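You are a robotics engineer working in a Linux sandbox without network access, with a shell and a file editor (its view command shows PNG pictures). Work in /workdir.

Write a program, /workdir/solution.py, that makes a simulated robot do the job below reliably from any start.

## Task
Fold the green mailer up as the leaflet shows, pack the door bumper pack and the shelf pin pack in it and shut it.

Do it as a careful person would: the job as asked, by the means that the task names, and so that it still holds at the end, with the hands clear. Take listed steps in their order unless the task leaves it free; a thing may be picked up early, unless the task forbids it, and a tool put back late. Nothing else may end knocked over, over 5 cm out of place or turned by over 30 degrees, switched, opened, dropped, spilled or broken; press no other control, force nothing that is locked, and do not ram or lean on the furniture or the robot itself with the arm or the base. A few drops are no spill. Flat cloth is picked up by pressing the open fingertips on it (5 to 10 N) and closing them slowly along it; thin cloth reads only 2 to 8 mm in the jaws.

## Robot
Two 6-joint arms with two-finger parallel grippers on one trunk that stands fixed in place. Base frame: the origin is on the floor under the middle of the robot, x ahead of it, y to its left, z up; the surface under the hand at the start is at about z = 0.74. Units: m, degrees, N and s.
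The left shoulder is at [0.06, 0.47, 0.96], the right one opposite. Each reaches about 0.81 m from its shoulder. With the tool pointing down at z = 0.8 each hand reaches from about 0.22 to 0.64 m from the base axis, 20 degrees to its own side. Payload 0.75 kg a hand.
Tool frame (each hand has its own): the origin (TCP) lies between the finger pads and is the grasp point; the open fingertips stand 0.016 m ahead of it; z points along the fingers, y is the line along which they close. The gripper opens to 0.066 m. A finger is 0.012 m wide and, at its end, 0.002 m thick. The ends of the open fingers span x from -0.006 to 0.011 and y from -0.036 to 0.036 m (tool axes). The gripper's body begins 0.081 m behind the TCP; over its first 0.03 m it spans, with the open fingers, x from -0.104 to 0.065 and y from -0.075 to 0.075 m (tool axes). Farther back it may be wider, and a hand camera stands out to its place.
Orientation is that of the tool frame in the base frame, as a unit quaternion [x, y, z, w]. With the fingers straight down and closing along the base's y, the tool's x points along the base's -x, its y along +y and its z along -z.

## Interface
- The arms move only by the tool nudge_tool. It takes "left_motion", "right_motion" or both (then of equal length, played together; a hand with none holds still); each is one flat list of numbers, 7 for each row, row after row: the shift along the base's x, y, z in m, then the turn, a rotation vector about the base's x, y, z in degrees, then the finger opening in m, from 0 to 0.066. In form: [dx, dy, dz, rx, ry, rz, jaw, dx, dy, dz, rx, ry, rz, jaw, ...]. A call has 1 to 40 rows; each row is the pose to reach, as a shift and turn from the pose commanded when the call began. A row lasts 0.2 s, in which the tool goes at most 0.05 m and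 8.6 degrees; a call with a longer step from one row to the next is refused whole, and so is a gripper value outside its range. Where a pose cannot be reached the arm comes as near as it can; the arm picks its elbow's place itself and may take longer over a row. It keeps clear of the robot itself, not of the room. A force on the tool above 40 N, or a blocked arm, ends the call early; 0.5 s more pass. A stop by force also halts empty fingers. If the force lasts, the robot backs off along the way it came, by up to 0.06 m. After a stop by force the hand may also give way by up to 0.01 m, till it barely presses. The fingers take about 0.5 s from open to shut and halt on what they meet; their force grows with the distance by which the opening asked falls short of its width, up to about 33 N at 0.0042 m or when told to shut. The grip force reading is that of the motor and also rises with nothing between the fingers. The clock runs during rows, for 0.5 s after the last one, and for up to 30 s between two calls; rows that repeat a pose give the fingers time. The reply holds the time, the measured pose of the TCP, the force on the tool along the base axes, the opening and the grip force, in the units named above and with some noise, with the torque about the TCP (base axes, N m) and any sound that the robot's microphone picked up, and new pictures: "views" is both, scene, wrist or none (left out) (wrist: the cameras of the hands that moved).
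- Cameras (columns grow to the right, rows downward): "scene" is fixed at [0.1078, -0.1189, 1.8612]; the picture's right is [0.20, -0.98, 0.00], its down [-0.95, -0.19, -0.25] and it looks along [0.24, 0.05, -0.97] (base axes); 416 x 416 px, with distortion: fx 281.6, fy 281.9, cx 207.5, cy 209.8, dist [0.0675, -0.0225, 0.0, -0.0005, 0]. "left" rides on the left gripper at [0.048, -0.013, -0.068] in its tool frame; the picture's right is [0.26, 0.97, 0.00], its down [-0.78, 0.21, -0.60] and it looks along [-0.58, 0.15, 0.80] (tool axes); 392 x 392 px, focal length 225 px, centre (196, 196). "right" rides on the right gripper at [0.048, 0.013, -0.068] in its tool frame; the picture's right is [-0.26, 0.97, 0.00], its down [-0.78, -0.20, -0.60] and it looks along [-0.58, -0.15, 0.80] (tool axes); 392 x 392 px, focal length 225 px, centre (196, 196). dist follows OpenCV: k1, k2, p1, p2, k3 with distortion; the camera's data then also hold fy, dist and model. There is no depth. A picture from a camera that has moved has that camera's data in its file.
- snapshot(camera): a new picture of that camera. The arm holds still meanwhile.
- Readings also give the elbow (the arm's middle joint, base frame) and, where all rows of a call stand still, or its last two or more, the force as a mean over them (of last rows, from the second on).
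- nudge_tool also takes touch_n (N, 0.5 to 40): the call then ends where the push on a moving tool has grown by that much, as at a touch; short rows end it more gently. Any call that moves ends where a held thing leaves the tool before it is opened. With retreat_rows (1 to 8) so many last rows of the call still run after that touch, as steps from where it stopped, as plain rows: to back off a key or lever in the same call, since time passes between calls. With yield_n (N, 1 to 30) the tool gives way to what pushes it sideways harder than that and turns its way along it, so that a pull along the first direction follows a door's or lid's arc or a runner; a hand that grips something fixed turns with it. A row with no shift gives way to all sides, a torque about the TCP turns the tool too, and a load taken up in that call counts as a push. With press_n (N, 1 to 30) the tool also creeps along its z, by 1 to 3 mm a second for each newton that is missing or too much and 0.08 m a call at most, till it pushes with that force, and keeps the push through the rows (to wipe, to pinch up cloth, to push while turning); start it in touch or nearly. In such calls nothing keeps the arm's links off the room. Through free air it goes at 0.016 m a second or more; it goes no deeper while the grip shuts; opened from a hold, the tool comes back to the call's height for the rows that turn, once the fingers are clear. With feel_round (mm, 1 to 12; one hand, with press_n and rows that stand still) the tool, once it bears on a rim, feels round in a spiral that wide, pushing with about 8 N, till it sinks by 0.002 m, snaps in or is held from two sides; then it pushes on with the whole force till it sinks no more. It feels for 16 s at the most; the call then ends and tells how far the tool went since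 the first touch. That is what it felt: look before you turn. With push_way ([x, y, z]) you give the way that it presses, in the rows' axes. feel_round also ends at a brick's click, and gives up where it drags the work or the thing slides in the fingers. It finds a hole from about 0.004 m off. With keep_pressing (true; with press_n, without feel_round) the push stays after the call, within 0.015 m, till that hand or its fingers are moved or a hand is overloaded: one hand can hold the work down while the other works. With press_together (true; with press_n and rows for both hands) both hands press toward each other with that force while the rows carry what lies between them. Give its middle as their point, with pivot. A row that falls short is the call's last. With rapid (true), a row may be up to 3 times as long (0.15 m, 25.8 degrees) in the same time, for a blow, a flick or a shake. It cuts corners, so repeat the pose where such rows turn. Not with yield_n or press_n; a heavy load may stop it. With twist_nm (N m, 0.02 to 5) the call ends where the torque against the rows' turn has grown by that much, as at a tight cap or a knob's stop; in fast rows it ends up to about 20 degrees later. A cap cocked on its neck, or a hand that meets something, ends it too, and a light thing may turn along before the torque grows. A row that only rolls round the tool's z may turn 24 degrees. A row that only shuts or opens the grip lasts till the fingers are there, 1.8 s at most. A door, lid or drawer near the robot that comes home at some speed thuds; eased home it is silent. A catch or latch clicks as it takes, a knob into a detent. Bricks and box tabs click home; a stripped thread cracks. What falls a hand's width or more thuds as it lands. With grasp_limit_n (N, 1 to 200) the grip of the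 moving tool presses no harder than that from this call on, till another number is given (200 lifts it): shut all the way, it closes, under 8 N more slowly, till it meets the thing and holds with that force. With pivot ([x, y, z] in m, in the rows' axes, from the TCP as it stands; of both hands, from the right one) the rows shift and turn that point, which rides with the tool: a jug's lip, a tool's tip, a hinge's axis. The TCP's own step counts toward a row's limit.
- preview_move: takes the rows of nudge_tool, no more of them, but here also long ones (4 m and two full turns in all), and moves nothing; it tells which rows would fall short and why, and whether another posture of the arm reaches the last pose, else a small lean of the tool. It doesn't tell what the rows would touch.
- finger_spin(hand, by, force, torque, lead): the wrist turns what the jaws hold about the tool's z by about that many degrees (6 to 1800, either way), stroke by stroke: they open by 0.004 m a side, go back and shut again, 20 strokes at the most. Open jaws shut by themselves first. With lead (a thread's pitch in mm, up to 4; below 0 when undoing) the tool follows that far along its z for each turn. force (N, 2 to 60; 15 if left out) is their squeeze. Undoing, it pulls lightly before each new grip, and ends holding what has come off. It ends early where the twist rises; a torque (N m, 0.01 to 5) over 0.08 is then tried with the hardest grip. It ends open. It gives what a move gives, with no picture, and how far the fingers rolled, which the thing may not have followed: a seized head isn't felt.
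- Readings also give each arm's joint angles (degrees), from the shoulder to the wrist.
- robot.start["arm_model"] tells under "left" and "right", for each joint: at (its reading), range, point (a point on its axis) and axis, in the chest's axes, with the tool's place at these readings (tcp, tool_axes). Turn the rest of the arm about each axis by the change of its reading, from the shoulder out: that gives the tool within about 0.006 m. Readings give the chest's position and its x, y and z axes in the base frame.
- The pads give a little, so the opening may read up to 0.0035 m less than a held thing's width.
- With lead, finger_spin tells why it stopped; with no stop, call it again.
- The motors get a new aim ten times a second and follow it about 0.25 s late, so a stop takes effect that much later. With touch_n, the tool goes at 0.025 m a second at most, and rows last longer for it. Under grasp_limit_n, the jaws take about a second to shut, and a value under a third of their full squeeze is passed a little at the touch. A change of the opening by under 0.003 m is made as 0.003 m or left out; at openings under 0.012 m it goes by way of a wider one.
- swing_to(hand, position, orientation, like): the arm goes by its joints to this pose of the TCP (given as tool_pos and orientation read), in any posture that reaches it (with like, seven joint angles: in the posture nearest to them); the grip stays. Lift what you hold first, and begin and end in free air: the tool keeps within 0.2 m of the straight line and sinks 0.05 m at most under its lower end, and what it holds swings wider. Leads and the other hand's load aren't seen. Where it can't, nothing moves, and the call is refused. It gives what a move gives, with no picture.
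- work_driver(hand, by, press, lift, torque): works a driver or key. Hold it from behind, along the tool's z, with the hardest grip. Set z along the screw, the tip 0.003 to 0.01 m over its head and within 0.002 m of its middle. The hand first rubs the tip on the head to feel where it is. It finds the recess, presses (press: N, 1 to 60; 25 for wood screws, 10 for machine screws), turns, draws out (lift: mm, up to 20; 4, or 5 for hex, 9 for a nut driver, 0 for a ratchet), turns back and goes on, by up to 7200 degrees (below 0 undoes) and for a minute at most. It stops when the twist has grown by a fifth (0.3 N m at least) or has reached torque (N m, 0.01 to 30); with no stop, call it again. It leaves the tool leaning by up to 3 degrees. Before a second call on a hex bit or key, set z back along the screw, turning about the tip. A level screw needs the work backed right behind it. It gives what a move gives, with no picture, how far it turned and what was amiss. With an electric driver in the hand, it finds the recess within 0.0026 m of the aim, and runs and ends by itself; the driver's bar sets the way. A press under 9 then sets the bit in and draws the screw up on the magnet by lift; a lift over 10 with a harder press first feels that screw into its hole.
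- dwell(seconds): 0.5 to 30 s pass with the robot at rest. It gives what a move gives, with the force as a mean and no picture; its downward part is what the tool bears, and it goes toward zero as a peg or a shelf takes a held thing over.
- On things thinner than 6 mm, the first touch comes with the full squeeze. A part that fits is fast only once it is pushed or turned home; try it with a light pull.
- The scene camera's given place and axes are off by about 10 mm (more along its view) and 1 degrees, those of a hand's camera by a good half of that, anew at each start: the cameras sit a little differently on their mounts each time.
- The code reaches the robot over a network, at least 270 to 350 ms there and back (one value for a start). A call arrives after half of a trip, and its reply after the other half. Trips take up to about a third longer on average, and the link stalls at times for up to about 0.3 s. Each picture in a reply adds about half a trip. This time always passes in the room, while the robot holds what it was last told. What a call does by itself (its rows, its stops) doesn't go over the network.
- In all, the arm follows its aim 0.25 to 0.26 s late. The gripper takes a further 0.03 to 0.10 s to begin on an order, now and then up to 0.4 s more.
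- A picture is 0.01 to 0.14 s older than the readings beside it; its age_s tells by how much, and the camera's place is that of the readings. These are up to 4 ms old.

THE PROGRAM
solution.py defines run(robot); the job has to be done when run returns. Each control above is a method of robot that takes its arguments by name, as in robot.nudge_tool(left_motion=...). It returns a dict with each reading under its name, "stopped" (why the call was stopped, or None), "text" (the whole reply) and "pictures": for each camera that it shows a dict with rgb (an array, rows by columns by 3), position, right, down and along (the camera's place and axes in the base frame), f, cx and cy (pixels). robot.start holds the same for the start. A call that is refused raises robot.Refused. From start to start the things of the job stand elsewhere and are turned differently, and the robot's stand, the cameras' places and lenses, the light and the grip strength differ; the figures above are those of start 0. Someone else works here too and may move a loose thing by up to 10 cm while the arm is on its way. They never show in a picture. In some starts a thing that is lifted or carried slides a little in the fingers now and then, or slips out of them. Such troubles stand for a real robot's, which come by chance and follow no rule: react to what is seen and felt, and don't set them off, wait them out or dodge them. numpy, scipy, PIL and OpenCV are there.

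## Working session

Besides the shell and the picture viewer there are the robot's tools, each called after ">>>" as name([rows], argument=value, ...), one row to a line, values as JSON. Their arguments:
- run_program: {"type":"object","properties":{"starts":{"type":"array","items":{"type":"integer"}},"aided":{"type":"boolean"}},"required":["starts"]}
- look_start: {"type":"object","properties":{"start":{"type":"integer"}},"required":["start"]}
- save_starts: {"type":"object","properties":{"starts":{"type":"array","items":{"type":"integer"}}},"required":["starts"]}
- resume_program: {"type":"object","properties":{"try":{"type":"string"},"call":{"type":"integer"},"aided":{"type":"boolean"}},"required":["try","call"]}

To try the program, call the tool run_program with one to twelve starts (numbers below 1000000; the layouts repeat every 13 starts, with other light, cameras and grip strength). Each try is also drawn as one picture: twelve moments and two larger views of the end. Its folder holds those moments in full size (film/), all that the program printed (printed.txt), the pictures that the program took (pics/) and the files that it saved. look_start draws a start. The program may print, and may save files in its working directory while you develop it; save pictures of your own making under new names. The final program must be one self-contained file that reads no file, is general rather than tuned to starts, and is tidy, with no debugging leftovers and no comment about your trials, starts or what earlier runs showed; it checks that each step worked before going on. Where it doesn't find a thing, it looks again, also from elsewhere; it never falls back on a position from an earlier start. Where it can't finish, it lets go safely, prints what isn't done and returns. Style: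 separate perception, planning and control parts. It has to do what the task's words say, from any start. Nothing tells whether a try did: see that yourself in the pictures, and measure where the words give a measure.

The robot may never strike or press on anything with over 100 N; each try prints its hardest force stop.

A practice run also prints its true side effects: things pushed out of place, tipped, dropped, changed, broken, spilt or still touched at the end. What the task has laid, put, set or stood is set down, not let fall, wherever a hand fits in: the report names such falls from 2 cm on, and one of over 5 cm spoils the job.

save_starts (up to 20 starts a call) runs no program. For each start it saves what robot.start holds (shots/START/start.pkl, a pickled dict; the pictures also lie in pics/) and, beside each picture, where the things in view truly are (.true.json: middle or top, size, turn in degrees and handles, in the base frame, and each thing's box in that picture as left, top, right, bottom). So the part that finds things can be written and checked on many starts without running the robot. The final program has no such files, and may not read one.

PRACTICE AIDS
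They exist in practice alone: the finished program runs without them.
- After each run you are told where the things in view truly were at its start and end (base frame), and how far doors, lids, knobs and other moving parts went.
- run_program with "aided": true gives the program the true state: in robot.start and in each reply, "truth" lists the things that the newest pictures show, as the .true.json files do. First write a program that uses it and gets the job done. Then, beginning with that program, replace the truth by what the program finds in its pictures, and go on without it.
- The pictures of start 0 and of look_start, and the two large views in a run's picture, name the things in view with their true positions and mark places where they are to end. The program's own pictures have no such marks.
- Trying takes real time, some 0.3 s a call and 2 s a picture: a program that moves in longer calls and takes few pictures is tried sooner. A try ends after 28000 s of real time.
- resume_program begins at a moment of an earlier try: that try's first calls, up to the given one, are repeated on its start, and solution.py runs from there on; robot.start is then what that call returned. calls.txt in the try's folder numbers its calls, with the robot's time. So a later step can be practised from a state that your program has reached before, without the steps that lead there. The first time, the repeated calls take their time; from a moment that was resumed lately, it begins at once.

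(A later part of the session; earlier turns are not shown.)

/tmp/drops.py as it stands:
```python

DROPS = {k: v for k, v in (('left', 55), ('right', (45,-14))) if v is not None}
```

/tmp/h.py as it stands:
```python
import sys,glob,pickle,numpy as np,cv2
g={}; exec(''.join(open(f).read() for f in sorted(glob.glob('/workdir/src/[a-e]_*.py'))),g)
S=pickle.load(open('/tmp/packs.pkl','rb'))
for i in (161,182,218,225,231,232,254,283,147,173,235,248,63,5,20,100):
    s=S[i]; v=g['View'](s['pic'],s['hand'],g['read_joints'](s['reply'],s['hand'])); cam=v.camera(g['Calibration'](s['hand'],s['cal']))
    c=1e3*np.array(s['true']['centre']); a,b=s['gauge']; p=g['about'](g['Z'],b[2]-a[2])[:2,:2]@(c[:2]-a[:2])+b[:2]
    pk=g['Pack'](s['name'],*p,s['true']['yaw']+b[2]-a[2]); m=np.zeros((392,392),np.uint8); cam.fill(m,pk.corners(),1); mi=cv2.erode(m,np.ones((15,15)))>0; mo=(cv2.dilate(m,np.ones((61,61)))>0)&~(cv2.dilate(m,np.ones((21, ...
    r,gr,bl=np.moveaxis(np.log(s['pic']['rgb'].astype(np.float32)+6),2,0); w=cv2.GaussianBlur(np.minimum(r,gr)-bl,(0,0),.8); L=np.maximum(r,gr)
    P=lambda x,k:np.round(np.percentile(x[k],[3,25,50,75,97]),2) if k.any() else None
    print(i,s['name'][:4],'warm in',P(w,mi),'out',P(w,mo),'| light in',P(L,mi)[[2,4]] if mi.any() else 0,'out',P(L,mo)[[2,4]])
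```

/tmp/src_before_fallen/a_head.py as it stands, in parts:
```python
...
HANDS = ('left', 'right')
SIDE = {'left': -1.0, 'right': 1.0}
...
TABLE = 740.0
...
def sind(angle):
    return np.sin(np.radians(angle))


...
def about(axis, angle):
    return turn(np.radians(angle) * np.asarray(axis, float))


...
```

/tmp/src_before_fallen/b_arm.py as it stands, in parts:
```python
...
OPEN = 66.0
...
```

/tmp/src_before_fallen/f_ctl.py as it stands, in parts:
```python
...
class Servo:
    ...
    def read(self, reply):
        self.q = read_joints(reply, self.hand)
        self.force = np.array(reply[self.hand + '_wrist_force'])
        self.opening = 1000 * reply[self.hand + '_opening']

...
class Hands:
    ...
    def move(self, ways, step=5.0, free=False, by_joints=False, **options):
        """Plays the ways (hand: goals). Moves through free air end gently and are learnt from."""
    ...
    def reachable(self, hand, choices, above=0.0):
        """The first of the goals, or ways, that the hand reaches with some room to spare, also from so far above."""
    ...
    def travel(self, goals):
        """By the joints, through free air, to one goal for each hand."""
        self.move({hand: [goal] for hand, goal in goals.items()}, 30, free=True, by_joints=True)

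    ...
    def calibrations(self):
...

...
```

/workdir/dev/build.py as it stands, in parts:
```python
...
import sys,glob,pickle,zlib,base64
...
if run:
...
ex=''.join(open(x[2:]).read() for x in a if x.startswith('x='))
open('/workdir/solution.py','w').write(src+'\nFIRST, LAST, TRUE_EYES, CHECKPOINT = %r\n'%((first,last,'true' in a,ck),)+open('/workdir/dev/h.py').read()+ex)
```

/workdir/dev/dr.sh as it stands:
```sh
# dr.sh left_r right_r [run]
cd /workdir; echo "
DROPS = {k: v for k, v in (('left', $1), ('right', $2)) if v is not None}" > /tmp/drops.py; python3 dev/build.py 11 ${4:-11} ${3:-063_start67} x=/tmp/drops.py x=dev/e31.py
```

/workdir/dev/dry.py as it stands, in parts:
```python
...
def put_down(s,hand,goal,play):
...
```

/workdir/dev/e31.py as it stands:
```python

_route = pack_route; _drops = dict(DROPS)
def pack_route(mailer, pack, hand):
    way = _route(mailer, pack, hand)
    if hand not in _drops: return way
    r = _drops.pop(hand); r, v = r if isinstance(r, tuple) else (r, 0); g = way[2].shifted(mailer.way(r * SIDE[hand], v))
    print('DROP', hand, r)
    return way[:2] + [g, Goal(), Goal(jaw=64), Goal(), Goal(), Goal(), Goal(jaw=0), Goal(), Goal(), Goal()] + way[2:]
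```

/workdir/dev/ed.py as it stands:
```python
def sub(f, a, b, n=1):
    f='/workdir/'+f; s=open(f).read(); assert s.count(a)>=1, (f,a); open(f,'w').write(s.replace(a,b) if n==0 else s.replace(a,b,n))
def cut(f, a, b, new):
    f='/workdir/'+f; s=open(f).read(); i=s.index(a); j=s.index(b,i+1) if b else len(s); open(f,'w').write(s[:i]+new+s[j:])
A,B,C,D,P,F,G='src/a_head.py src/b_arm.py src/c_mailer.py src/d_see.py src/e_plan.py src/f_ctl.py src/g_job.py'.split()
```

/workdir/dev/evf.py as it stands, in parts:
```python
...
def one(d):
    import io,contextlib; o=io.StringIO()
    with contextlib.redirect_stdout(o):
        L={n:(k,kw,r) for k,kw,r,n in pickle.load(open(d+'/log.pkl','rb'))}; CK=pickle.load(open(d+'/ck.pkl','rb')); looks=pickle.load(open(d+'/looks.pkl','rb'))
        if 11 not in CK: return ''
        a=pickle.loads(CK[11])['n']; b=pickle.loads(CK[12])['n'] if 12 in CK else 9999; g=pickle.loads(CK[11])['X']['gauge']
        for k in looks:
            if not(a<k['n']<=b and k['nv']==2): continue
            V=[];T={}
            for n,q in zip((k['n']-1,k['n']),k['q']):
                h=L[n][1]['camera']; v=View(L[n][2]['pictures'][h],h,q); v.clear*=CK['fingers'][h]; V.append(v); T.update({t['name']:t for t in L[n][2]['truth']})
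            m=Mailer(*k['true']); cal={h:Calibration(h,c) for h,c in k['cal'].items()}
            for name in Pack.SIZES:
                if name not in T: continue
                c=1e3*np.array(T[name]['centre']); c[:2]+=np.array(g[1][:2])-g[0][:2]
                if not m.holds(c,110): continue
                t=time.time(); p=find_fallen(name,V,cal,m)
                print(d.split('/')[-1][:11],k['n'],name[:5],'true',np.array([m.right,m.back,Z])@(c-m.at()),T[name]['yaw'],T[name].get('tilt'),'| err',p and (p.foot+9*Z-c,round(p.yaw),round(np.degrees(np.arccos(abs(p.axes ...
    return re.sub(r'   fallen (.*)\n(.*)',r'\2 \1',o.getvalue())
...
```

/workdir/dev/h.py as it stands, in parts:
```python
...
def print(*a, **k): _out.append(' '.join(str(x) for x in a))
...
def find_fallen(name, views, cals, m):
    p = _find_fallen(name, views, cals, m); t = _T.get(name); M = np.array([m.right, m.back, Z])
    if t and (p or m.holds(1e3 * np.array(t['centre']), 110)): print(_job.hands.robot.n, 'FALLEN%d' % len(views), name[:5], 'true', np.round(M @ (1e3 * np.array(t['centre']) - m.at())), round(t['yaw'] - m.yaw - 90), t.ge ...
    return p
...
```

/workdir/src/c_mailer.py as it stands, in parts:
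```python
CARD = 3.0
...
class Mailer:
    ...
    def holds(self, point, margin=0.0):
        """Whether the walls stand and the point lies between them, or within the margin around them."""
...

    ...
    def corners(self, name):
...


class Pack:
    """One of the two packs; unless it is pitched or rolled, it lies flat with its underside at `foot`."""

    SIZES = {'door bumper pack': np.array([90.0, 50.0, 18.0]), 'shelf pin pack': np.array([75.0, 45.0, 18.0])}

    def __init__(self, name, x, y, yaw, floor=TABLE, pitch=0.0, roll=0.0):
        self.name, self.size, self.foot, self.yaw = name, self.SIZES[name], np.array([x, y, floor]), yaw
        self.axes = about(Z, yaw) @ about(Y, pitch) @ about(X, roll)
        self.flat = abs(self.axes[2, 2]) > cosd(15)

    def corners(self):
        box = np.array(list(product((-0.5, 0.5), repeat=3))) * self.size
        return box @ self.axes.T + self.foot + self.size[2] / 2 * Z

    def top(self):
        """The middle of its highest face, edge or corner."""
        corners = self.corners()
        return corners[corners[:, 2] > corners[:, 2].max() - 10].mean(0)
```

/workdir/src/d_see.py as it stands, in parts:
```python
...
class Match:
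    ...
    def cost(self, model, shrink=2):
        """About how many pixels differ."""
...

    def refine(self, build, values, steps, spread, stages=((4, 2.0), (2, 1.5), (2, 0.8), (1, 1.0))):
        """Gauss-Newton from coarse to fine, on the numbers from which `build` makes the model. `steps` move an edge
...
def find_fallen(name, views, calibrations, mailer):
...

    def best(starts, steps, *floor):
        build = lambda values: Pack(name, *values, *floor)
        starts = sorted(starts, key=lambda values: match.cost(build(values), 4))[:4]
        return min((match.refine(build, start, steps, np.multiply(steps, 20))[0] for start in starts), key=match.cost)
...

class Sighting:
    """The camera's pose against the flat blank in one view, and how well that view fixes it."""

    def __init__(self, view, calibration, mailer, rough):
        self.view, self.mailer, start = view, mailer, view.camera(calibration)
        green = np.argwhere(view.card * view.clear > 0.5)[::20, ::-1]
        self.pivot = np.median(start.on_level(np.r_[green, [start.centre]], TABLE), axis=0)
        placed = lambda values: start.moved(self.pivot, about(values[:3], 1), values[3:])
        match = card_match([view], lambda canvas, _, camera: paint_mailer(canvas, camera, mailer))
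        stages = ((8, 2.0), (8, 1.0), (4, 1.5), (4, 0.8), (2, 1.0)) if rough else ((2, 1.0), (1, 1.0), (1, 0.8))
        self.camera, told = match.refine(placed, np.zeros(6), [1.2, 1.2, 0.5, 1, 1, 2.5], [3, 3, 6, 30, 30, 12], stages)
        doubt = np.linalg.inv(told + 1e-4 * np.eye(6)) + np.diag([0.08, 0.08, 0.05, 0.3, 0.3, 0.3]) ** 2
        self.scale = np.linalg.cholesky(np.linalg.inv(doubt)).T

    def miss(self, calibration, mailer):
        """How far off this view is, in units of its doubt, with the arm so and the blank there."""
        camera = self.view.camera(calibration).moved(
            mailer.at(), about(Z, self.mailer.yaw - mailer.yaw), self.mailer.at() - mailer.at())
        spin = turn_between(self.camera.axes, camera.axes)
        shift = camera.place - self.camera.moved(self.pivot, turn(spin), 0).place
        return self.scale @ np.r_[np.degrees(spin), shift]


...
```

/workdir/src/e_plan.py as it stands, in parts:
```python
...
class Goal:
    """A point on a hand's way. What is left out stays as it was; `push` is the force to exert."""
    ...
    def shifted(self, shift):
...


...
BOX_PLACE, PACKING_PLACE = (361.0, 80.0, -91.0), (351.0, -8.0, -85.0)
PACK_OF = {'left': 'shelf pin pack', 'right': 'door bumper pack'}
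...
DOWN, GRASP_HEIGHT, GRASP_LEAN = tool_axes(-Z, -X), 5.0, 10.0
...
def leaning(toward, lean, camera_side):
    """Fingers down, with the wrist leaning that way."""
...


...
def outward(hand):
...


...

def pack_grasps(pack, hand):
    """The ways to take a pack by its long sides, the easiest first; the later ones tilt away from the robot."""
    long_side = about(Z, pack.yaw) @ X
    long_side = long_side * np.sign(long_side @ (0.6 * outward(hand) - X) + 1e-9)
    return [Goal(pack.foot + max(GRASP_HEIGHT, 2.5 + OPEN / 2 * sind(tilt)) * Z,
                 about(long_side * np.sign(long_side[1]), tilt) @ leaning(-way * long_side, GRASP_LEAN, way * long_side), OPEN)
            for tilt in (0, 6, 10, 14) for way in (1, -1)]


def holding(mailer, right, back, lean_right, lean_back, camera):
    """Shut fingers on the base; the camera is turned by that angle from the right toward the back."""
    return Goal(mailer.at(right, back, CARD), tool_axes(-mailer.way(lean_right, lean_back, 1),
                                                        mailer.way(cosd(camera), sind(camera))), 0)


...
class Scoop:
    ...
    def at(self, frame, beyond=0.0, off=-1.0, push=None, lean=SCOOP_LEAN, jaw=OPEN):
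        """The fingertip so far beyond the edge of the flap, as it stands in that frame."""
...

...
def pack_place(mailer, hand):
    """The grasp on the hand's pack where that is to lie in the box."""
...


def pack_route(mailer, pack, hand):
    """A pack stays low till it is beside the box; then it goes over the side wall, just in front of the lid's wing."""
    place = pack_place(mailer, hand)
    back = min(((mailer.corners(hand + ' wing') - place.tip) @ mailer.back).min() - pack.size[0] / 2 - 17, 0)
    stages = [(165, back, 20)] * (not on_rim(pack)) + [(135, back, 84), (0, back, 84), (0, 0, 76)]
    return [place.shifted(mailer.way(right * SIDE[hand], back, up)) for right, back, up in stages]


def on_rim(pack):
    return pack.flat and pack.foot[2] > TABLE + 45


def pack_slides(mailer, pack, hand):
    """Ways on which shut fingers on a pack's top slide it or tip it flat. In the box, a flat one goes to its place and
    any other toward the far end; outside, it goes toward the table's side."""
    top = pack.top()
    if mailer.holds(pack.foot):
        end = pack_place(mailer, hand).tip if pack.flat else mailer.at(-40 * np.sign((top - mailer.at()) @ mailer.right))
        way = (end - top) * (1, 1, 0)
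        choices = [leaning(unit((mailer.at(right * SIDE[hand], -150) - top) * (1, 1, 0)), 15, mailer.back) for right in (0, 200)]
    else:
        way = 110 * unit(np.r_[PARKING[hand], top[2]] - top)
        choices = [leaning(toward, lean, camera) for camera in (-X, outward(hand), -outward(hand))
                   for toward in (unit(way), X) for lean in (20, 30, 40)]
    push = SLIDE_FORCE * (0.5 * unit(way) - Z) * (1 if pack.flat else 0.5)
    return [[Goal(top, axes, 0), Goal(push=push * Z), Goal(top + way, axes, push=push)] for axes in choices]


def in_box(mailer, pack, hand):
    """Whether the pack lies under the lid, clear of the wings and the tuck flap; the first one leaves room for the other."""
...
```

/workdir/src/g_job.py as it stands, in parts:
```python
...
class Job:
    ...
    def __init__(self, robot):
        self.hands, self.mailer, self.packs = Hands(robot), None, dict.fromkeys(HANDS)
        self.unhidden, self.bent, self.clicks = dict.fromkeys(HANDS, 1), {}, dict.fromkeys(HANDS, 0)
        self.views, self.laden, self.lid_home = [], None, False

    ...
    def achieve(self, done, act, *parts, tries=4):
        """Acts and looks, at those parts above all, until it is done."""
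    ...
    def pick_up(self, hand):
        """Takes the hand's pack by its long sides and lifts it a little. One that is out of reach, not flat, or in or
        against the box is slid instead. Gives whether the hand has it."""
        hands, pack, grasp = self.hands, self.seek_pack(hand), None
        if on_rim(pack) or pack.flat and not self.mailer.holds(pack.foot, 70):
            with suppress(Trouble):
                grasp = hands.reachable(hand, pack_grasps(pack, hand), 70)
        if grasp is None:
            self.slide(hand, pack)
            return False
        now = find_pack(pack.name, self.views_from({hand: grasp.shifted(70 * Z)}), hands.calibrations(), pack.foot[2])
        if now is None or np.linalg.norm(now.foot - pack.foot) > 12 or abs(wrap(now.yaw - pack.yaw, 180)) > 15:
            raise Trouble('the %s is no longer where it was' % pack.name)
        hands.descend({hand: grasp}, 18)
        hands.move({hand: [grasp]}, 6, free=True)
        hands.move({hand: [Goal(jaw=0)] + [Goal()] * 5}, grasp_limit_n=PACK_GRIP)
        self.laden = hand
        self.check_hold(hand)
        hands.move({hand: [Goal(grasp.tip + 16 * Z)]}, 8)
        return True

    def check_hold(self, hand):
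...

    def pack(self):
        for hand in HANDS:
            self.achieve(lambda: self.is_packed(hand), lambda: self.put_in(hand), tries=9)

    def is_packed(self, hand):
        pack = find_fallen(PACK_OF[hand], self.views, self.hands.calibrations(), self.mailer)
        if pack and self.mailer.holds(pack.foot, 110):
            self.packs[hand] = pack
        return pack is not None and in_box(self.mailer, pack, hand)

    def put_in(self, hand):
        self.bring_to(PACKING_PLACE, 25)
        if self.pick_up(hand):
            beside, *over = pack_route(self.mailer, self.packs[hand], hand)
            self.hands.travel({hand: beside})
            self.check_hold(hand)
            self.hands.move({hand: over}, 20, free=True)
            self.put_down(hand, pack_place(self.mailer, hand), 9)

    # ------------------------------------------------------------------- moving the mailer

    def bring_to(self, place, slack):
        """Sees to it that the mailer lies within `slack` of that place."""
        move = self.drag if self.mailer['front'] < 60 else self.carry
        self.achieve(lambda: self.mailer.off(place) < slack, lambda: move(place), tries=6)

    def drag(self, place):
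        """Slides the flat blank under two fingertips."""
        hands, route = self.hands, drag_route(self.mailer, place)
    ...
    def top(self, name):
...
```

>>> resume_program(try="063_start67", call=382, aided=true)

```text
start 67: the program ran to its end; ended at 1350 s after 55 calls; force stops 0; side effects: spares pins was dropped, not set down; door bumper pack was let fall 3 cm into its place; shelf pin pack was let fall 8 cm into its place; picture: runs/070_start67/film.png
truly, at the start (base frame, m): green mailer middle [0.391, 0.169, 0.741], turned -59.0 degrees; door bumper pack middle [0.458, -0.232, 0.749], turned -157.0 degrees; green mailer inside top [0.394, 0.171, 0.743], turned -59.0 degrees; shelf pin pack middle [0.522, 0.496, 0.749], turned 164.0 degrees; green mailer left back ear middle [0.404, 0.328, 0.741], turned to 0.0 degrees (shut 90.0, open 0.0); green mailer left outer wall middle [0.321, 0.284, 0.741], turned to 0.0 degrees (shut 90.0, open 0.0); green mailer left wall top middle [0.302, 0.314, 0.741], turned to 0.0 degrees (shut 90.0, open 0.0); green mailer left inner wall middle [0.285, 0.343, 0.741], turned to 0.0 degrees (shut 90.0, open 0.0); green mailer left lid wing middle [0.493, 0.367, 0.741], turned to 0.0 degrees (shut 90.0, open 0.0); green mailer back wall middle [0.473, 0.219, 0.741], turned to -0.0 degrees (shut 90.0, open 0.0); green mailer lid middle [0.553, 0.268, 0.741], turned to -0.0 degrees (shut 90.0, open 0.0); green mailer left front ear middle [0.243, 0.229, 0.741], turned to -0.0 degrees (shut 90.0, open 0.0); green mailer right front ear middle [0.378, 0.01, 0.741], turned to -0.0 degrees (shut 90.0, open 0.0); green mailer front wall middle [0.31, 0.119, 0.741], turned to 0.0 degrees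 (shut 90.0, open 0.0); green mailer tuck flap middle [0.63, 0.315, 0.741], turned to -0.0 degrees (shut 90.0, open 0.0); green mailer right back ear middle [0.538, 0.108, 0.741], turned to 0.0 degrees (shut 90.0, open 0.0)
truly, at the end (base frame, m): green mailer middle [0.353, -0.009, 0.741], turned -85.0 degrees; door bumper pack middle [0.342, -0.079, 0.788], turned 6.0 degrees; green mailer inside top [0.357, -0.009, 0.743], turned -85.0 degrees; shelf pin pack middle [0.347, 0.042, 0.752], turned 3.0 degrees; green mailer right lid wing middle [0.442, -0.093, 0.87], turned to 92.4 degrees (shut 90.0, open 0.0); green mailer tuck flap middle [0.472, 0.001, 0.929], turned to 70.5 degrees (shut 90.0, open 0.0); green mailer right wall top middle [0.361, -0.109, 0.805], turned to 83.3 degrees (shut 90.0, open 0.0); green mailer left lid wing middle [0.427, 0.089, 0.87], turned to 91.9 degrees (shut 90.0, open 0.0); green mailer left wall top middle [0.344, 0.091, 0.805], turned to 81.2 degrees (shut 90.0, open 0.0); green mailer lid middle [0.453, -0.001, 0.856], turned to -34.9 degrees (shut 90.0, open 0.0); green mailer left front ear middle [0.309, 0.088, 0.772], turned to 89.6 degrees (shut 90.0, open 0.0); green mailer right inner wall middle [0.361, -0.105, 0.774], turned to 96.0 degrees (shut 90.0, open 0.0); green mailer right outer wall middle [0.361, -0.112, 0.773], turned to 89.6 degrees (shut 90.0, open 0.0); green mailer left outer wall middle [0.344, 0.094, 0.773], turned to 89.6 degrees (shut 90.0, open 0.0); green mailer left inner wall middle [0.345, 0.087, 0.775], turned to 98.1 degrees (shut 90.0, open 0.0); green mailer front wall middle [0.289, -0.014, 0.773], turned to 90.1 degrees (shut 90.0, open 0.0)
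truly, parts that move: green mailer left back ear turns from 90 (shut) to 0 (open) degrees: 0 at the start, 0 to 89.6 on the way, 89.6 at the end; green mailer left outer wall turns from 90 (shut) to 0 (open) degrees: 0 at the start, 0 to 89.6 on the way, 89.6 at the end; green mailer left wall top turns from 90 (shut) to 0 (open) degrees: 0 at the start, 0 to 81.2 on the way, 81.2 at the end; green mailer left inner wall turns from 90 (shut) to 0 (open) degrees: 0 at the start, 0 to 98.1 on the way, 98.1 at the end; green mailer left lid wing turns from 90 (shut) to 0 (open) degrees: 0 at the start, 0 to 91.9 on the way, 91.9 at the end; green mailer back wall turns from 90 (shut) to 0 (open) degrees: -0 at the start, -0 to 89.8 on the way, 89.8 at the end; green mailer lid turns from 90 (shut) to 0 (open) degrees: -0 at the start, -36 to -0 on the way, -34.9 at the end; green mailer left front ear turns from 90 (shut) to 0 (open) degrees: -0 at the start, -0 to 89.6 on the way, 89.6 at the end
```

```bash
cd /workdir && cat runs/070_start67/out.txt | cut -c1-170
```

```text
== step 11 put the packs in call 382 t 1197
392 S2 @352 -8 -84.8 front=90 back=89 lid=-34 tuck=71 lt=90.0 lw=92 rt=90.0 rw=92 | mf0.15 e-0.2 -0.5 -0.1 lt+9 li-8 rt+7 ri-6
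394 PACK shelf true [522. 496. 749.] 164.0 0 seen (array([518., 498.]), 164)
396 PACK shelf true [522. 496. 749.] 164.0 0 seen (array([518., 498.]), 164)
DROP left 55
Backing off, as the shelf pin pack is not between the fingers
414 S2 @352 -8 -84.8 front=90 back=89 lid=-33 tuck=71 lt=90.0 lw=92 rt=90.0 rw=92 | mf0.16 e-0.3 -0.4 -0.2 lt+9 li-8 rt+7 ri-6
414 FALLEN2 shelf true [-50.  -1.  12.] -2 180 seen (array([-51.,  -1.,  12.]), 0, 'top', array([-51.,  -1.,  21.]))
416 PACK door  true [ 351. -377.  749.] 179.0 0 seen (array([ 354., -376.]), 0)
418 PACK door  true [ 351. -377.  749.] 179.0 0 seen (array([ 354., -376.]), 0)
DROP right 45
Backing off, as the door bumper pack is not between the fingers
435 S2 @352 -8 -84.8 front=90 back=89 lid=-34 tuck=71 lt=90.0 lw=92 rt=90.0 rw=92 | mf0.19 e-0.2 -0.6 -0.1 lt+9 li-8 rt+7 ri-6
435 FALLEN2 door  true [ 69. -17.  48.] 1 50 seen (array([ 67., -19.,  52.]), 47, 'top', array([ 88., -38.,  95.]))
437 FALLEN3 door  true [ 69. -17.  48.] 1 50 seen (array([ 68., -18.,  51.]), 47, 'top', array([ 88., -38.,  95.]))
1972, in run < 1506, in pack < 1345, in achieve < 1506, in <lambda> < 1516, in put_in < 1457, in pick_up < 1442, in slide < 1211, in reachable TypeError: unsupported oper
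```

```bash
cd /workdir && python3 - <<'EOF'
exec(open('/workdir/dev/ed.py').read())
cut(P,"def pack_grasps(pack, hand):","def holding(",'''def on_rim(pack):
    return pack.flat and pack.foot[2] > TABLE + 45


def graspable(mailer, pack, hand):
    """Whether the pack lies flat with room for the fingers: clear of the box, on its rim, or at its place in it."""
    return pack.flat and (on_rim(pack) or not mailer.holds(pack.foot, 70)
                          or np.linalg.norm(pack.foot - pack_place(mailer, hand).tip) < 11)


def pack_grasps(mailer, pack, hand):
    """The ways to take a pack by its long sides, the easiest first; the later ones tilt away from the robot."""
    camera, jaw = (mailer.back, pack.size[1] + 11) if mailer.holds(pack.foot, 20) else (0.6 * outward(hand) - X, OPEN)
    long_side = about(Z, pack.yaw) @ X
    long_side = long_side * np.sign(long_side @ camera + 1e-9)
    return [Goal(pack.foot + max(GRASP_HEIGHT, 2.5 + jaw / 2 * sind(tilt)) * Z,
                 about(long_side * np.sign(long_side[1]), tilt) @ leaning(-way * long_side, GRASP_LEAN, way * long_side), jaw)
            for tilt in (0, 6, 10, 14) for way in (1, -1)]


''')
cut(P,"    stages = [(165, back, 20)] * (not on_rim(pack))","def pack_slides(",'''    stages = [(165, back, 20), (135, back, 84), (0, back, 84), (0, 0, 76)]
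    first = 1 if on_rim(pack) else 3 if mailer.holds(pack.foot) else 0
    return [place.shifted(mailer.way(right * SIDE[hand], back, up)) for right, back, up in stages[first:]]


''')
sub(P,"[[Goal(top, axes, 0), Goal(push=push * Z), Goal(top + way, axes, push=push)] for axes in choices]","[[Goal(top, axes, 0), Goal(top, axes, push=push * Z), Goal(top + way, axes, push=push)] for axes in choices]")
sub(G,'''        if on_rim(pack) or pack.flat and not self.mailer.holds(pack.foot, 70):
            with suppress(Trouble):
                grasp = hands.reachable(hand, pack_grasps(pack, hand), 70)''','''        if graspable(self.mailer, pack, hand):
            with suppress(Trouble):
                grasp = hands.reachable(hand, pack_grasps(self.mailer, pack, hand), 70)''')
sub(G,'''One that is out of reach, not flat, or in or
        against the box is slid instead. Gives whether the hand has it."""''','''One that the fingers cannot get at is slid
        instead. Gives whether the hand has it."""''')
cut(G,"    def pack(self):","    # ------------------------------------------------------------------- moving the mailer",'''    def pack(self):
        """A pack that falls into the box is taken up again and set down; failing that, it must do as it lies."""
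        for hand in HANDS:
            try:
                self.achieve(lambda: self.lies_in_box(hand) and hand in self.set_down, lambda: self.put_in(hand), tries=9)
            except Trouble:
                if not self.lies_in_box(hand):
                    raise
                print('The %s is in the box, but it fell in.' % PACK_OF[hand])

    def lies_in_box(self, hand):
        pack = find_fallen(PACK_OF[hand], self.views, self.hands.calibrations(), self.mailer)
        if pack and self.mailer.holds(pack.foot, 110):
            self.packs[hand] = pack
        return pack is not None and in_box(self.mailer, pack, hand)

    def put_in(self, hand):
        self.bring_to(PACKING_PLACE, 25)
        if self.pick_up(hand):
            route = pack_route(self.mailer, self.packs[hand], hand)
            self.set_down.discard(hand)
            self.hands.travel({hand: route[0]})
            self.check_hold(hand)
            self.hands.move({hand: route}, 20, free=True)
            self.put_down(hand, pack_place(self.mailer, hand), 9)
            self.set_down.add(hand)

''')
sub(G,"self.views, self.laden, self.lid_home = [], None, False","self.views, self.laden, self.set_down, self.lid_home = [], None, set(), False")
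EOF
sh dev/dr.sh 55 "(45,-14)"
```

```text
resume 063_start67 call 382
```

>>> resume_program(try="063_start67", call=382, aided=true)

```text
start 67: the program ran to its end; ended at 1609 s after 128 calls; force stops 0; side effects: spares pins was dropped, not set down; shelf pin pack was let fall 7 cm into its place; picture: runs/071_start67/film.png
truly, at the start (base frame, m): green mailer middle [0.391, 0.169, 0.741], turned -59.0 degrees; door bumper pack middle [0.458, -0.232, 0.749], turned -157.0 degrees; green mailer inside top [0.394, 0.171, 0.743], turned -59.0 degrees; shelf pin pack middle [0.522, 0.496, 0.749], turned 164.0 degrees; green mailer left back ear middle [0.404, 0.328, 0.741], turned to 0.0 degrees (shut 90.0, open 0.0); green mailer left outer wall middle [0.321, 0.284, 0.741], turned to 0.0 degrees (shut 90.0, open 0.0); green mailer left wall top middle [0.302, 0.314, 0.741], turned to 0.0 degrees (shut 90.0, open 0.0); green mailer left inner wall middle [0.285, 0.343, 0.741], turned to 0.0 degrees (shut 90.0, open 0.0); green mailer left lid wing middle [0.493, 0.367, 0.741], turned to 0.0 degrees (shut 90.0, open 0.0); green mailer back wall middle [0.473, 0.219, 0.741], turned to -0.0 degrees (shut 90.0, open 0.0); green mailer lid middle [0.553, 0.268, 0.741], turned to -0.0 degrees (shut 90.0, open 0.0); green mailer left front ear middle [0.243, 0.229, 0.741], turned to -0.0 degrees (shut 90.0, open 0.0); green mailer right front ear middle [0.378, 0.01, 0.741], turned to -0.0 degrees (shut 90.0, open 0.0); green mailer front wall middle [0.31, 0.119, 0.741], turned to 0.0 degrees (shut 90.0, open 0.0); green mailer tuck flap middle [0.63, 0.315, 0.741], turned to -0.0 degrees (shut 90.0, open 0.0); green mailer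 right back ear middle [0.538, 0.108, 0.741], turned to 0.0 degrees (shut 90.0, open 0.0)
truly, at the end (base frame, m): green mailer middle [0.353, -0.008, 0.741], turned -85.0 degrees; door bumper pack middle [0.351, -0.377, 0.749], turned 179.0 degrees; green mailer inside top [0.357, -0.008, 0.743], turned -85.0 degrees; shelf pin pack middle [0.347, 0.07, 0.765], turned 5.0 degrees; green mailer right lid wing middle [0.442, -0.091, 0.87], turned to 92.3 degrees (shut 90.0, open 0.0); green mailer tuck flap middle [0.472, 0.003, 0.929], turned to 70.5 degrees (shut 90.0, open 0.0); green mailer left lid wing middle [0.426, 0.09, 0.87], turned to 91.8 degrees (shut 90.0, open 0.0); green mailer right wall top middle [0.362, -0.108, 0.805], turned to 83.3 degrees (shut 90.0, open 0.0); green mailer left wall top middle [0.344, 0.092, 0.805], turned to 81.2 degrees (shut 90.0, open 0.0); green mailer left front ear middle [0.309, 0.089, 0.772], turned to 89.6 degrees (shut 90.0, open 0.0); green mailer lid middle [0.453, 0.001, 0.856], turned to -34.9 degrees (shut 90.0, open 0.0); green mailer right outer wall middle [0.362, -0.111, 0.773], turned to 89.6 degrees (shut 90.0, open 0.0); green mailer left outer wall middle [0.344, 0.095, 0.773], turned to 89.6 degrees (shut 90.0, open 0.0); green mailer right inner wall middle [0.361, -0.104, 0.774], turned to 96.0 degrees (shut 90.0, open 0.0); green mailer left inner wall middle [0.344, 0.088, 0.775], turned to 98.1 degrees (shut 90.0, open 0.0); green mailer front wall middle [0.289, -0.013, 0.773], turned to 90.0 degrees (shut 90.0, open 0.0)
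truly, parts that move: green mailer left back ear turns from 90 (shut) to 0 (open) degrees: 0 at the start, 0 to 89.6 on the way, 89.6 at the end; green mailer left outer wall turns from 90 (shut) to 0 (open) degrees: 0 at the start, 0 to 89.6 on the way, 89.6 at the end; green mailer left wall top turns from 90 (shut) to 0 (open) degrees: 0 at the start, 0 to 81.2 on the way, 81.2 at the end; green mailer left inner wall turns from 90 (shut) to 0 (open) degrees: 0 at the start, 0 to 98.1 on the way, 98.1 at the end; green mailer left lid wing turns from 90 (shut) to 0 (open) degrees: 0 at the start, 0 to 91.9 on the way, 91.8 at the end; green mailer back wall turns from 90 (shut) to 0 (open) degrees: -0 at the start, -0 to 89.8 on the way, 89.8 at the end; green mailer lid turns from 90 (shut) to 0 (open) degrees: -0 at the start, -36 to -0 on the way, -34.9 at the end; green mailer left front ear turns from 90 (shut) to 0 (open) degrees: -0 at the start, -0 to 89.6 on the way, 89.6 at the end
```

```bash
cd /workdir && cat runs/071_start67/out.txt | cut -c1-150 | sed 's/front=.*| mf/mf/; s/ lt+.*//'
```

```text
== step 11 put the packs in call 382 t 1197
392 S2 @352 -7 -84.4 mf0.15 e-0.4 -0.4 -0.2
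394 PACK shelf true [522. 496. 749.] 164.0 0 seen (array([518., 498.]), 164)
396 PACK shelf true [522. 496. 749.] 164.0 0 seen (array([518., 498.]), 164)
DROP left 55
Backing off, as the shelf pin pack is not between the fingers
414 S2 @352 -7 -84.4 mf0.16 e-0.5 -0.8 -0.1
414 FALLEN2 shelf true [-77.   2.  25.] -1 90 seen (array([-73.,   1.,  32.]), 83, 'top', array([-76.,   1.,  54.]))
416 FALLEN3 shelf true [-77.   2.  25.] -1 90 seen (array([-74.,   0.,  33.]), 60, 'top', array([-83., -11.,  54.]))
426 S2 @352 -7 -84.5 mf0.16 e-0.3 -0.7 -0.1
426 FALLEN2 shelf true [-77.   2.  25.] -1 90 seen (array([-74.,   0.,  31.]), 79, 'top', array([-78.,   1.,  54.]))
428 FALLEN3 shelf true [-77.   2.  25.] -1 90 seen (array([-74.,  -0.,  32.]), 60, 'top', array([-83., -10.,  54.]))
438 S2 @352 -7 -84.5 mf0.16 e-0.5 -0.6 -0.1
438 FALLEN2 shelf true [-77.   2.  25.] -1 90 seen (array([-73.,   1.,  32.]), 83, 'top', array([-76.,   1.,  54.]))
440 FALLEN3 shelf true [-77.   2.  25.] -1 90 seen (array([-74.,   0.,  33.]), 60, 'top', array([-83., -10.,  54.]))
450 S2 @352 -7 -84.5 mf0.17 e-0.4 -0.5 -0.1
450 FALLEN2 shelf true [-77.   2.  25.] 0 90 seen (array([-74.,   1.,  32.]), 81, 'top', array([-77.,   1.,  54.]))
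452 FALLEN3 shelf true [-77.   2.  25.] 0 90 seen (array([-74.,  -0.,  32.]), 61, 'top', array([-83., -10.,  54.]))
462 S2 @352 -7 -84.5 mf0.16 e-0.3 -0.6 -0.1
462 FALLEN2 shelf true [-77.   2.  25.] -1 90 seen (array([-73.,   1.,  33.]), 59, 'top', array([-85.,   2.,  52.]))
464 FALLEN3 shelf true [-77.   2.  25.] -1 90 seen (array([-74.,   0.,  32.]), 61, 'top', array([-83., -10.,  54.]))
474 S2 @352 -7 -84.5 mf0.16 e-0.5 -0.6 -0.1
474 FALLEN2 shelf true [-77.   2.  25.] -1 90 seen (array([-73.,   1.,  33.]), 59, 'top', array([-83., -10.,  54.]))
476 FALLEN3 shelf true [-77.   2.  25.] -1 90 seen (array([-74.,   0.,  32.]), 61, 'top', array([-83., -10.,  54.]))
486 S2 @352 -7 -84.5 mf0.16 e-0.3 -0.7 -0.1
486 FALLEN2 shelf true [-77.   2.  25.] -1 90 seen (array([-73.,   1.,  32.]), 80, 'top', array([-77.,   1.,  54.]))
488 FALLEN3 shelf true [-77.   2.  25.] -1 90 seen (array([-73.,  -0.,  32.]), 61, 'top', array([-83., -11.,  54.]))
498 S2 @352 -7 -84.5 mf0.16 e-0.4 -0.5 -0.1
498 FALLEN2 shelf true [-77.   2.  25.] -1 90 seen (array([-73.,  -0.,  32.]), 81, 'top', array([-77.,   2.,  54.]))
500 FALLEN3 shelf true [-77.   2.  25.] -1 90 seen (array([-73.,  -0.,  33.]), 62, 'top', array([-83., -11.,  55.]))
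510 S2 @352 -7 -84.5 mf0.16 e-0.5 -0.5 -0.1
510 FALLEN2 shelf true [-77.   2.  25.] -1 90 seen (array([-73.,   0.,  32.]), 79, 'top', array([-78.,   1.,  54.]))
510 FALLEN2 shelf true [-77.   2.  25.] -1 90 seen (array([-73.,   0.,  32.]), 79, 'top', array([-78.,   1.,  54.]))
1988, in run < 1516, in pack < 1359, in achieve <run_path>.Trouble: it did not work in 9 tries
```

```bash
cd /workdir && python3 - <<'EOF'
exec(open('/workdir/dev/ed.py').read())
sub(C,'''"""One of the two packs; unless it is pitched or rolled, it lies flat with its underside at `foot`."""''','''"""One of the two packs; `foot` lies under its middle, at the height of its lowest corner."""''')
sub(C,'''        box = np.array(list(product((-0.5, 0.5), repeat=3))) * self.size
        return box @ self.axes.T + self.foot + self.size[2] / 2 * Z''','''        box = (np.array(list(product((-0.5, 0.5), repeat=3))) * self.size) @ self.axes.T
        return box + self.foot - box[:, 2].min() * Z''')
cut(D,"\n    def best(starts, steps, *floor):","class Sighting:",'''    build, floor = lambda values: Pack(name, *values), TABLE + CARD * mailer.holds(middle)

    def best(floor, tilts, spread):
        starts = sorted(product([x], [y], range(-90, 90, 18), [floor], tilts, tilts), key=lambda v: match.cost(build(v), 4))
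        return min((match.refine(build, start, [1, 1, 2, 1, 2, 3], [20, 20, 40, *spread])[0] for start in starts[:4]),
                   key=match.cost)
    level = best(floor, [0], [0.01, 0.01, 0.01])
    other = min(best(z - 9, [0], [20, 0.01, 0.01]), best(floor, range(-90, 90, 18), [0.01, 40, 60]), key=match.cost)
    return other if match.cost(other) < 0.6 * match.cost(level) - 0.05 * np.sum(seen) else level


''')
sub(P,"    top = pack.top()\n","    top = pack.top() - 4 * Z * (not pack.flat)\n")
sub('dev/h.py',"M @ (p.foot + 9 * Z - m.at())","M @ (p.corners().mean(0) - m.at())")
sub('dev/evf.py',"p.foot+9*Z-c","p.corners().mean(0)-c")
sub('dev/evf.py',"in_box(m,p)),","m.way(1)@(p.top()-m.at())//1,(p.top()[2]-740)//1),")
sub('dev/evf.py',"Pool(4)","Pool(2)")
EOF
OMP_NUM_THREADS=1 timeout 570 python3 dev/evf.py 069 070 071 | sed 's/np.float64//g;s/array//' | awk 'NR%2==1' | cut -c1-170;  sh dev/dr.sh 55 "(45,-14)"
```

```text
069_start67 448 shelf true [-36.    6.1  12. ] -176.0 180 | err (([ 2.1, -1. ,  0. ]), 5, 0, (-35.0), (21.0)) 1.2s
069_start67 473 shelf true [-36.    6.1  12. ] -176.0 180 | err (([ 2.2, -0.8,  0. ]), 5, 0, (-35.0), (21.0)) 1.2s
069_start67 486 shelf true [-36.5   6.6  12. ] 180.0 180 | err (([ 2. , -1.5,  0. ]), 0, 0, (-35.0), (21.0)) 1.2s
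069_start67 499 shelf true [-37.9   6.   12. ] 175.0 180 | err (([ 2.3, -2.1,  0. ]), -5, 0, (-36.0), (21.0)) 1.1s
069_start67 512 shelf true [-37.3   6.7  12. ] 168.0 180 | err (([ 1.6, -1.9,  0. ]), -11, 0, (-36.0), (21.0)) 1.1s
069_start67 525 shelf true [-38.    6.6  12. ] 161.0 180 | err (([ 1.8, -2. ,  0. ]), -18, 0, (-37.0), (21.0)) 1.1s
069_start67 543 shelf true [-38.    7.1  12. ] 160.0 180 | err (([ 2.3, -2.2,  0. ]), -20, 0, (-37.0), (21.0)) 1.1s
070_start67 435 door  true [ 68.1 -19.3  48. ] 6.0 50 | err (([ 2.1, -0.9,  0.2]), 8, 50, (87.0), (93.0)) 1.2s
071_start67 414 shelf true [-78.6  -0.3  25. ] 5.0 90 | err (([ 2.1, -6.7,  4.9]), -2, 56, (-78.0), (53.0)) 1.1s
071_start67 438 shelf true [-78.6  -0.3  25. ] 5.0 90 | err (([ 2. , -6.6,  4.8]), -1, 58, (-81.0), (51.0)) 1.1s
071_start67 462 shelf true [-78.6  -0.3  25. ] 5.0 90 | err (([ 2.5, -5.9,  4.7]), 1, 60, (-81.0), (51.0)) 1.1s
071_start67 486 shelf true [-78.6  -0.3  25. ] 5.0 90 | err (([ 1. , -4.3,  3.5]), 6, 81, (-78.0), (50.0)) 1.1s
071_start67 510 shelf true [-78.6  -0.3  25. ] 5.0 90 | err (([ 1.7, -6.2,  5.4]), -3, 54, (-79.0), (53.0)) 1.1s
resume 063_start67 call 382
```

>>> resume_program(try="063_start67", call=382, aided=true)

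```text
start 67: the program ran to its end; ended at 2059 s after 296 calls; force stops 0; side effects: door bumper pack was let fall 3 cm into its place; picture: runs/072_start67/film.png
truly, at the start (base frame, m): green mailer middle [0.391, 0.169, 0.741], turned -59.0 degrees; door bumper pack middle [0.458, -0.232, 0.749], turned -157.0 degrees; green mailer inside top [0.394, 0.171, 0.743], turned -59.0 degrees; shelf pin pack middle [0.522, 0.496, 0.749], turned 164.0 degrees; green mailer left back ear middle [0.404, 0.328, 0.741], turned to 0.0 degrees (shut 90.0, open 0.0); green mailer left outer wall middle [0.321, 0.284, 0.741], turned to 0.0 degrees (shut 90.0, open 0.0); green mailer left wall top middle [0.302, 0.314, 0.741], turned to 0.0 degrees (shut 90.0, open 0.0); green mailer left inner wall middle [0.285, 0.343, 0.741], turned to 0.0 degrees (shut 90.0, open 0.0); green mailer left lid wing middle [0.493, 0.367, 0.741], turned to 0.0 degrees (shut 90.0, open 0.0); green mailer back wall middle [0.473, 0.219, 0.741], turned to -0.0 degrees (shut 90.0, open 0.0); green mailer lid middle [0.553, 0.268, 0.741], turned to -0.0 degrees (shut 90.0, open 0.0); green mailer left front ear middle [0.243, 0.229, 0.741], turned to -0.0 degrees (shut 90.0, open 0.0); green mailer right front ear middle [0.378, 0.01, 0.741], turned to -0.0 degrees (shut 90.0, open 0.0); green mailer front wall middle [0.31, 0.119, 0.741], turned to 0.0 degrees (shut 90.0, open 0.0); green mailer tuck flap middle [0.63, 0.315, 0.741], turned to -0.0 degrees (shut 90.0, open 0.0); green mailer right back ear middle [0.538, 0.108, 0.741], turned to 0.0 degrees (shut 90.0, open 0.0)
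truly, at the end (base frame, m): green mailer middle [0.37, 0.023, 0.741], turned -84.0 degrees; door bumper pack middle [0.363, -0.043, 0.752], turned 6.0 degrees; green mailer inside top [0.374, 0.024, 0.743], turned -84.0 degrees; shelf pin pack middle [0.369, 0.058, 0.752], turned 7.0 degrees; green mailer right lid wing middle [0.457, -0.06, 0.871], turned to 91.9 degrees (shut 90.0, open 0.0); green mailer left lid wing middle [0.439, 0.122, 0.871], turned to 91.5 degrees (shut 90.0, open 0.0); green mailer left wall top middle [0.36, 0.123, 0.805], turned to 81.2 degrees (shut 90.0, open 0.0); green mailer right wall top middle [0.38, -0.077, 0.805], turned to 83.2 degrees (shut 90.0, open 0.0); green mailer left front ear middle [0.325, 0.119, 0.772], turned to 89.6 degrees (shut 90.0, open 0.0); green mailer tuck flap middle [0.483, 0.034, 0.932], turned to 70.3 degrees (shut 90.0, open 0.0); green mailer left inner wall middle [0.361, 0.119, 0.775], turned to 98.1 degrees (shut 90.0, open 0.0); green mailer left outer wall middle [0.36, 0.126, 0.773], turned to 89.6 degrees (shut 90.0, open 0.0); green mailer right outer wall middle [0.38, -0.08, 0.773], turned to 89.6 degrees (shut 90.0, open 0.0); green mailer right inner wall middle [0.379, -0.073, 0.774], turned to 96.1 degrees (shut 90.0, open 0.0); green mailer front wall middle [0.306, 0.017, 0.773], turned to 89.6 degrees (shut 90.0, open 0.0); green mailer lid middle [0.467, 0.033, 0.857], turned to -31.9 degrees (shut 90.0, open 0.0)
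truly, parts that move: green mailer left back ear turns from 90 (shut) to 0 (open) degrees: 0 at the start, 0 to 89.6 on the way, 89.6 at the end; green mailer left outer wall turns from 90 (shut) to 0 (open) degrees: 0 at the start, 0 to 89.6 on the way, 89.6 at the end; green mailer left wall top turns from 90 (shut) to 0 (open) degrees: 0 at the start, 0 to 81.2 on the way, 81.2 at the end; green mailer left inner wall turns from 90 (shut) to 0 (open) degrees: 0 at the start, 0 to 98.1 on the way, 98.1 at the end; green mailer left lid wing turns from 90 (shut) to 0 (open) degrees: 0 at the start, 0 to 91.9 on the way, 91.5 at the end; green mailer back wall turns from 90 (shut) to 0 (open) degrees: -0 at the start, -0 to 89.8 on the way, 89.8 at the end; green mailer lid turns from 90 (shut) to 0 (open) degrees: -0 at the start, -36 to -0 on the way, -31.9 at the end; green mailer left front ear turns from 90 (shut) to 0 (open) degrees: -0 at the start, -0 to 89.6 on the way, 89.6 at the end
```

```bash
cd /workdir && cat > dev/f.sh <<'EOF'
cat /workdir/runs/$1*/out.txt | sed 's/front=.*| mf/mf/; s/ lt+.*//; s/array//g' | grep -v " PACK " | cut -c1-150
EOF
sh dev/f.sh 072
```

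```text
== step 11 put the packs in call 382 t 1197
392 S2 @354 -9 -84.5 mf0.15 e-0.4 -0.5 -0.1
DROP left 55
Backing off, as the shelf pin pack is not between the fingers
414 S2 @354 -9 -84.6 mf0.16 e-0.6 -0.5 -0.0
414 FALLEN2 shelf true [-51.  -2.  12.] 0 180 seen (([-52.,  -2.,  12.]), 0, 'top', ([-52.,  -2.,  21.]))
416 FALLEN3 shelf true [-51.  -2.  12.] 0 180 seen (([-51.,  -3.,  12.]), 0, 'top', ([-51.,  -3.,  21.]))
426 S2 @363 -24 -84.7 mf0.17 e-0.1 -0.5 -0.3
426 FALLEN2 shelf true [-51.  -2.  12.] -1 180 seen (([-52.,  -3.,  12.]), 0, 'top', ([-52.,  -3.,  21.]))
428 FALLEN3 shelf true [-51.  -2.  12.] -1 180 seen (([-51.,  -3.,  12.]), 0, 'top', ([-51.,  -3.,  21.]))
438 S2 @373 -40 -84.7 mf0.18 e-0.3 -0.8 -0.3
438 FALLEN2 shelf true [-51.  -2.  12.] -1 180 seen (([-51.,  -3.,  12.]), 0, 'top', ([-51.,  -3.,  21.]))
448 S2 @352 -9 -86.2 mf0.16 e-0.6 -0.7 -0.1
450 FALLEN3 shelf true [-51.  -2.  12.] -1 180 seen (([-52.,  -3.,  12.]), 0, 'top', ([-52.,  -3.,  21.]))
460 S2 @359 -20 -85.8 mf0.17 e-0.6 -0.5 -0.1
460 FALLEN2 shelf true [-47.   1.  12.] -1 180 seen (([-48.,  -0.,  12.]), 0, 'top', ([-48.,  -0.,  21.]))
462 FALLEN3 shelf true [-47.   1.  12.] -1 180 seen (([-47.,  -1.,  12.]), 0, 'top', ([-47.,  -1.,  21.]))
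472 S2 @362 -26 -85.7 mf0.18 e-0.6 -0.5 -0.2
472 FALLEN2 shelf true [-42.   3.  12.] -1 180 seen (([-42.,   2.,  12.]), 0, 'top', ([-42.,   2.,  21.]))
474 FALLEN3 shelf true [-42.   3.  12.] -1 180 seen (([-42.,   1.,  12.]), 0, 'top', ([-42.,   1.,  21.]))
490 S2 @362 -25 -85.9 mf0.19 e-0.8 -0.7 -0.3
490 FALLEN2 shelf true [-33.   5.  12.] 0 180 seen (([-34.,   4.,  12.]), 0, 'top', ([-34.,   4.,  21.]))
DROP right 45
Backing off, as the door bumper pack is not between the fingers
511 S2 @362 -26 -85.8 mf0.21 e-0.6 -1.1 -0.1
511 S2 @362 -26 -85.8 mf0.21 e-0.6 -1.1 -0.1
514 S2 @362 -26 -85.9 mf0.23 e-0.4 -1.1 -0.2
514 S2 @362 -26 -85.9 mf0.23 e-0.4 -1.1 -0.2
517 S2 @362 -26 -85.7 mf0.25 e-0.6 -1.3 -0.0
517 S2 @362 -26 -85.7 mf0.25 e-0.6 -1.3 -0.0
517 FALLEN2 door  true [ 69. -17.  49.] 3 51 seen (([ 68., -17.,  49.]), 51, 'top', ([ 86., -36.,  94.]))
519 FALLEN3 door  true [ 69. -17.  49.] 3 51 seen (([ 68., -17.,  48.]), 49, 'top', ([ 87., -36.,  93.]))
529 S2 @362 -25 -85.9 mf0.20 e-0.8 -0.8 -0.2
529 S2 @362 -25 -85.9 mf0.20 e-0.8 -0.8 -0.2
532 S2 @363 -25 -86.0 mf0.22 e-0.1 -0.9 -0.3
532 S2 @363 -25 -86.0 mf0.22 e-0.1 -0.9 -0.3
535 S2 @362 -26 -85.9 mf0.24 e-0.6 -1.1 -0.2
535 S2 @362 -26 -85.9 mf0.24 e-0.6 -1.1 -0.2
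535 FALLEN2 door  true [ 69. -15.  12.] 0 0 seen (([ 68., -14.,  12.]), 0, 'top', ([ 68., -14.,  21.]))
537 FALLEN3 door  true [ 69. -15.  12.] 0 0 seen (([ 68., -14.,  12.]), 0, 'top', ([ 68., -14.,  21.]))
546 S2 @379 6 -85.9 mf0.21 e-0.4 -1.0 -0.4
546 S2 @379 6 -85.9 mf0.21 e-0.4 -1.0 -0.4
549 S2 @379 6 -86.0 mf0.22 e-0.3 -1.1 -0.4
549 S2 @379 6 -86.0 mf0.22 e-0.2 -1.0 -0.5
552 S2 @380 6 -86.0 mf0.24 e0.2 -1.0 -0.5
552 S2 @380 6 -86.0 mf0.24 e0.1 -1.0 -0.5
552 FALLEN2 door  true [ 69. -16.  12.] 0 0 seen (([ 68., -14.,  12.]), 0, 'top', ([ 68., -14.,  21.]))
562 S2 @354 -4 -84.1 mf0.18 e-0.4 -0.6 -0.0
564 FALLEN3 door  true [ 69. -15.  12.] -1 0 seen (([ 67., -14.,  12.]), 0, 'top', ([ 67., -14.,  21.]))
573 S2 @370 28 -84.2 mf0.19 e-0.2 -1.0 -0.1
573 FALLEN2 door  true [ 68. -14.  12.] -1 0 seen (([ 67., -14.,  12.]), 0, 'top', ([ 67., -14.,  21.]))
583 S2 @356 -2 -83.8 mf0.19 e-0.4 -0.5 -0.2
585 FALLEN3 door  true [ 68. -13.  12.] 0 0 seen (([ 67., -13.,  12.]), 0, 'top', ([ 67., -13.,  21.]))
594 S2 @371 30 -83.9 mf0.19 e-0.1 -0.7 -0.4
594 FALLEN2 door  true [ 68. -13.  12.] 0 0 seen (([ 66., -13.,  12.]), 0, 'top', ([ 66., -13.,  21.]))
604 S2 @352 -7 -83.9 mf0.19 e-0.7 -0.9 -0.3
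606 FALLEN3 door  true [ 67. -13.  12.] 0 0 seen (([ 67., -13.,  12.]), 0, 'top', ([ 67., -13.,  21.]))
615 S2 @367 26 -83.9 mf0.19 e-0.3 -0.7 -0.2
615 FALLEN2 door  true [ 67. -13.  12.] 0 0 seen (([ 67., -12.,  12.]), 0, 'top', ([ 67., -12.,  21.]))
625 S2 @352 -6 -84.3 mf0.19 e-0.7 -0.4 -0.3
627 FALLEN3 door  true [ 67. -13.  12.] 0 0 seen (([ 66., -12.,  12.]), 0, 'top', ([ 66., -12.,  21.]))
636 S2 @367 25 -84.3 mf0.19 e-0.6 -0.7 -0.1
636 FALLEN2 door  true [ 66. -12.  12.] 0 0 seen (([ 66., -13.,  12.]), 0, 'top', ([ 66., -13.,  21.]))
646 S2 @352 -7 -84.7 mf0.19 e-0.6 -0.5 -0.3
648 FALLEN3 door  true [ 67. -13.  12.] 0 0 seen (([ 66., -13.,  12.]), 0, 'top', ([ 66., -13.,  21.]))
657 S2 @367 23 -84.8 mf0.19 e-0.3 -0.8 -0.3
657 FALLEN2 door  true [ 66. -12.  12.] 0 0 seen (([ 65., -12.,  12.]), 0, 'top', ([ 65., -12.,  21.]))
667 S2 @353 -7 -84.3 mf0.19 e-0.5 -0.6 -0.4
669 FALLEN3 door  true [ 66. -13.  12.] 0 0 seen (([ 66., -13.,  12.]), 0, 'top', ([ 66., -13.,  21.]))
678 S2 @369 24 -84.0 mf0.19 e-0.4 -0.5 -0.2
678 FALLEN2 door  true [ 66. -13.  12.] 0 0 seen (([ 65., -12.,  12.]), 0, 'top', ([ 65., -12.,  21.]))
678 FALLEN2 door  true [ 66. -13.  12.] 0 0 seen (([ 65., -12.,  12.]), 0, 'top', ([ 65., -12.,  21.]))
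1988, in run < 1516, in pack < 1359, in achieve <run_path>.Trouble: it did not work in 9 tries
```

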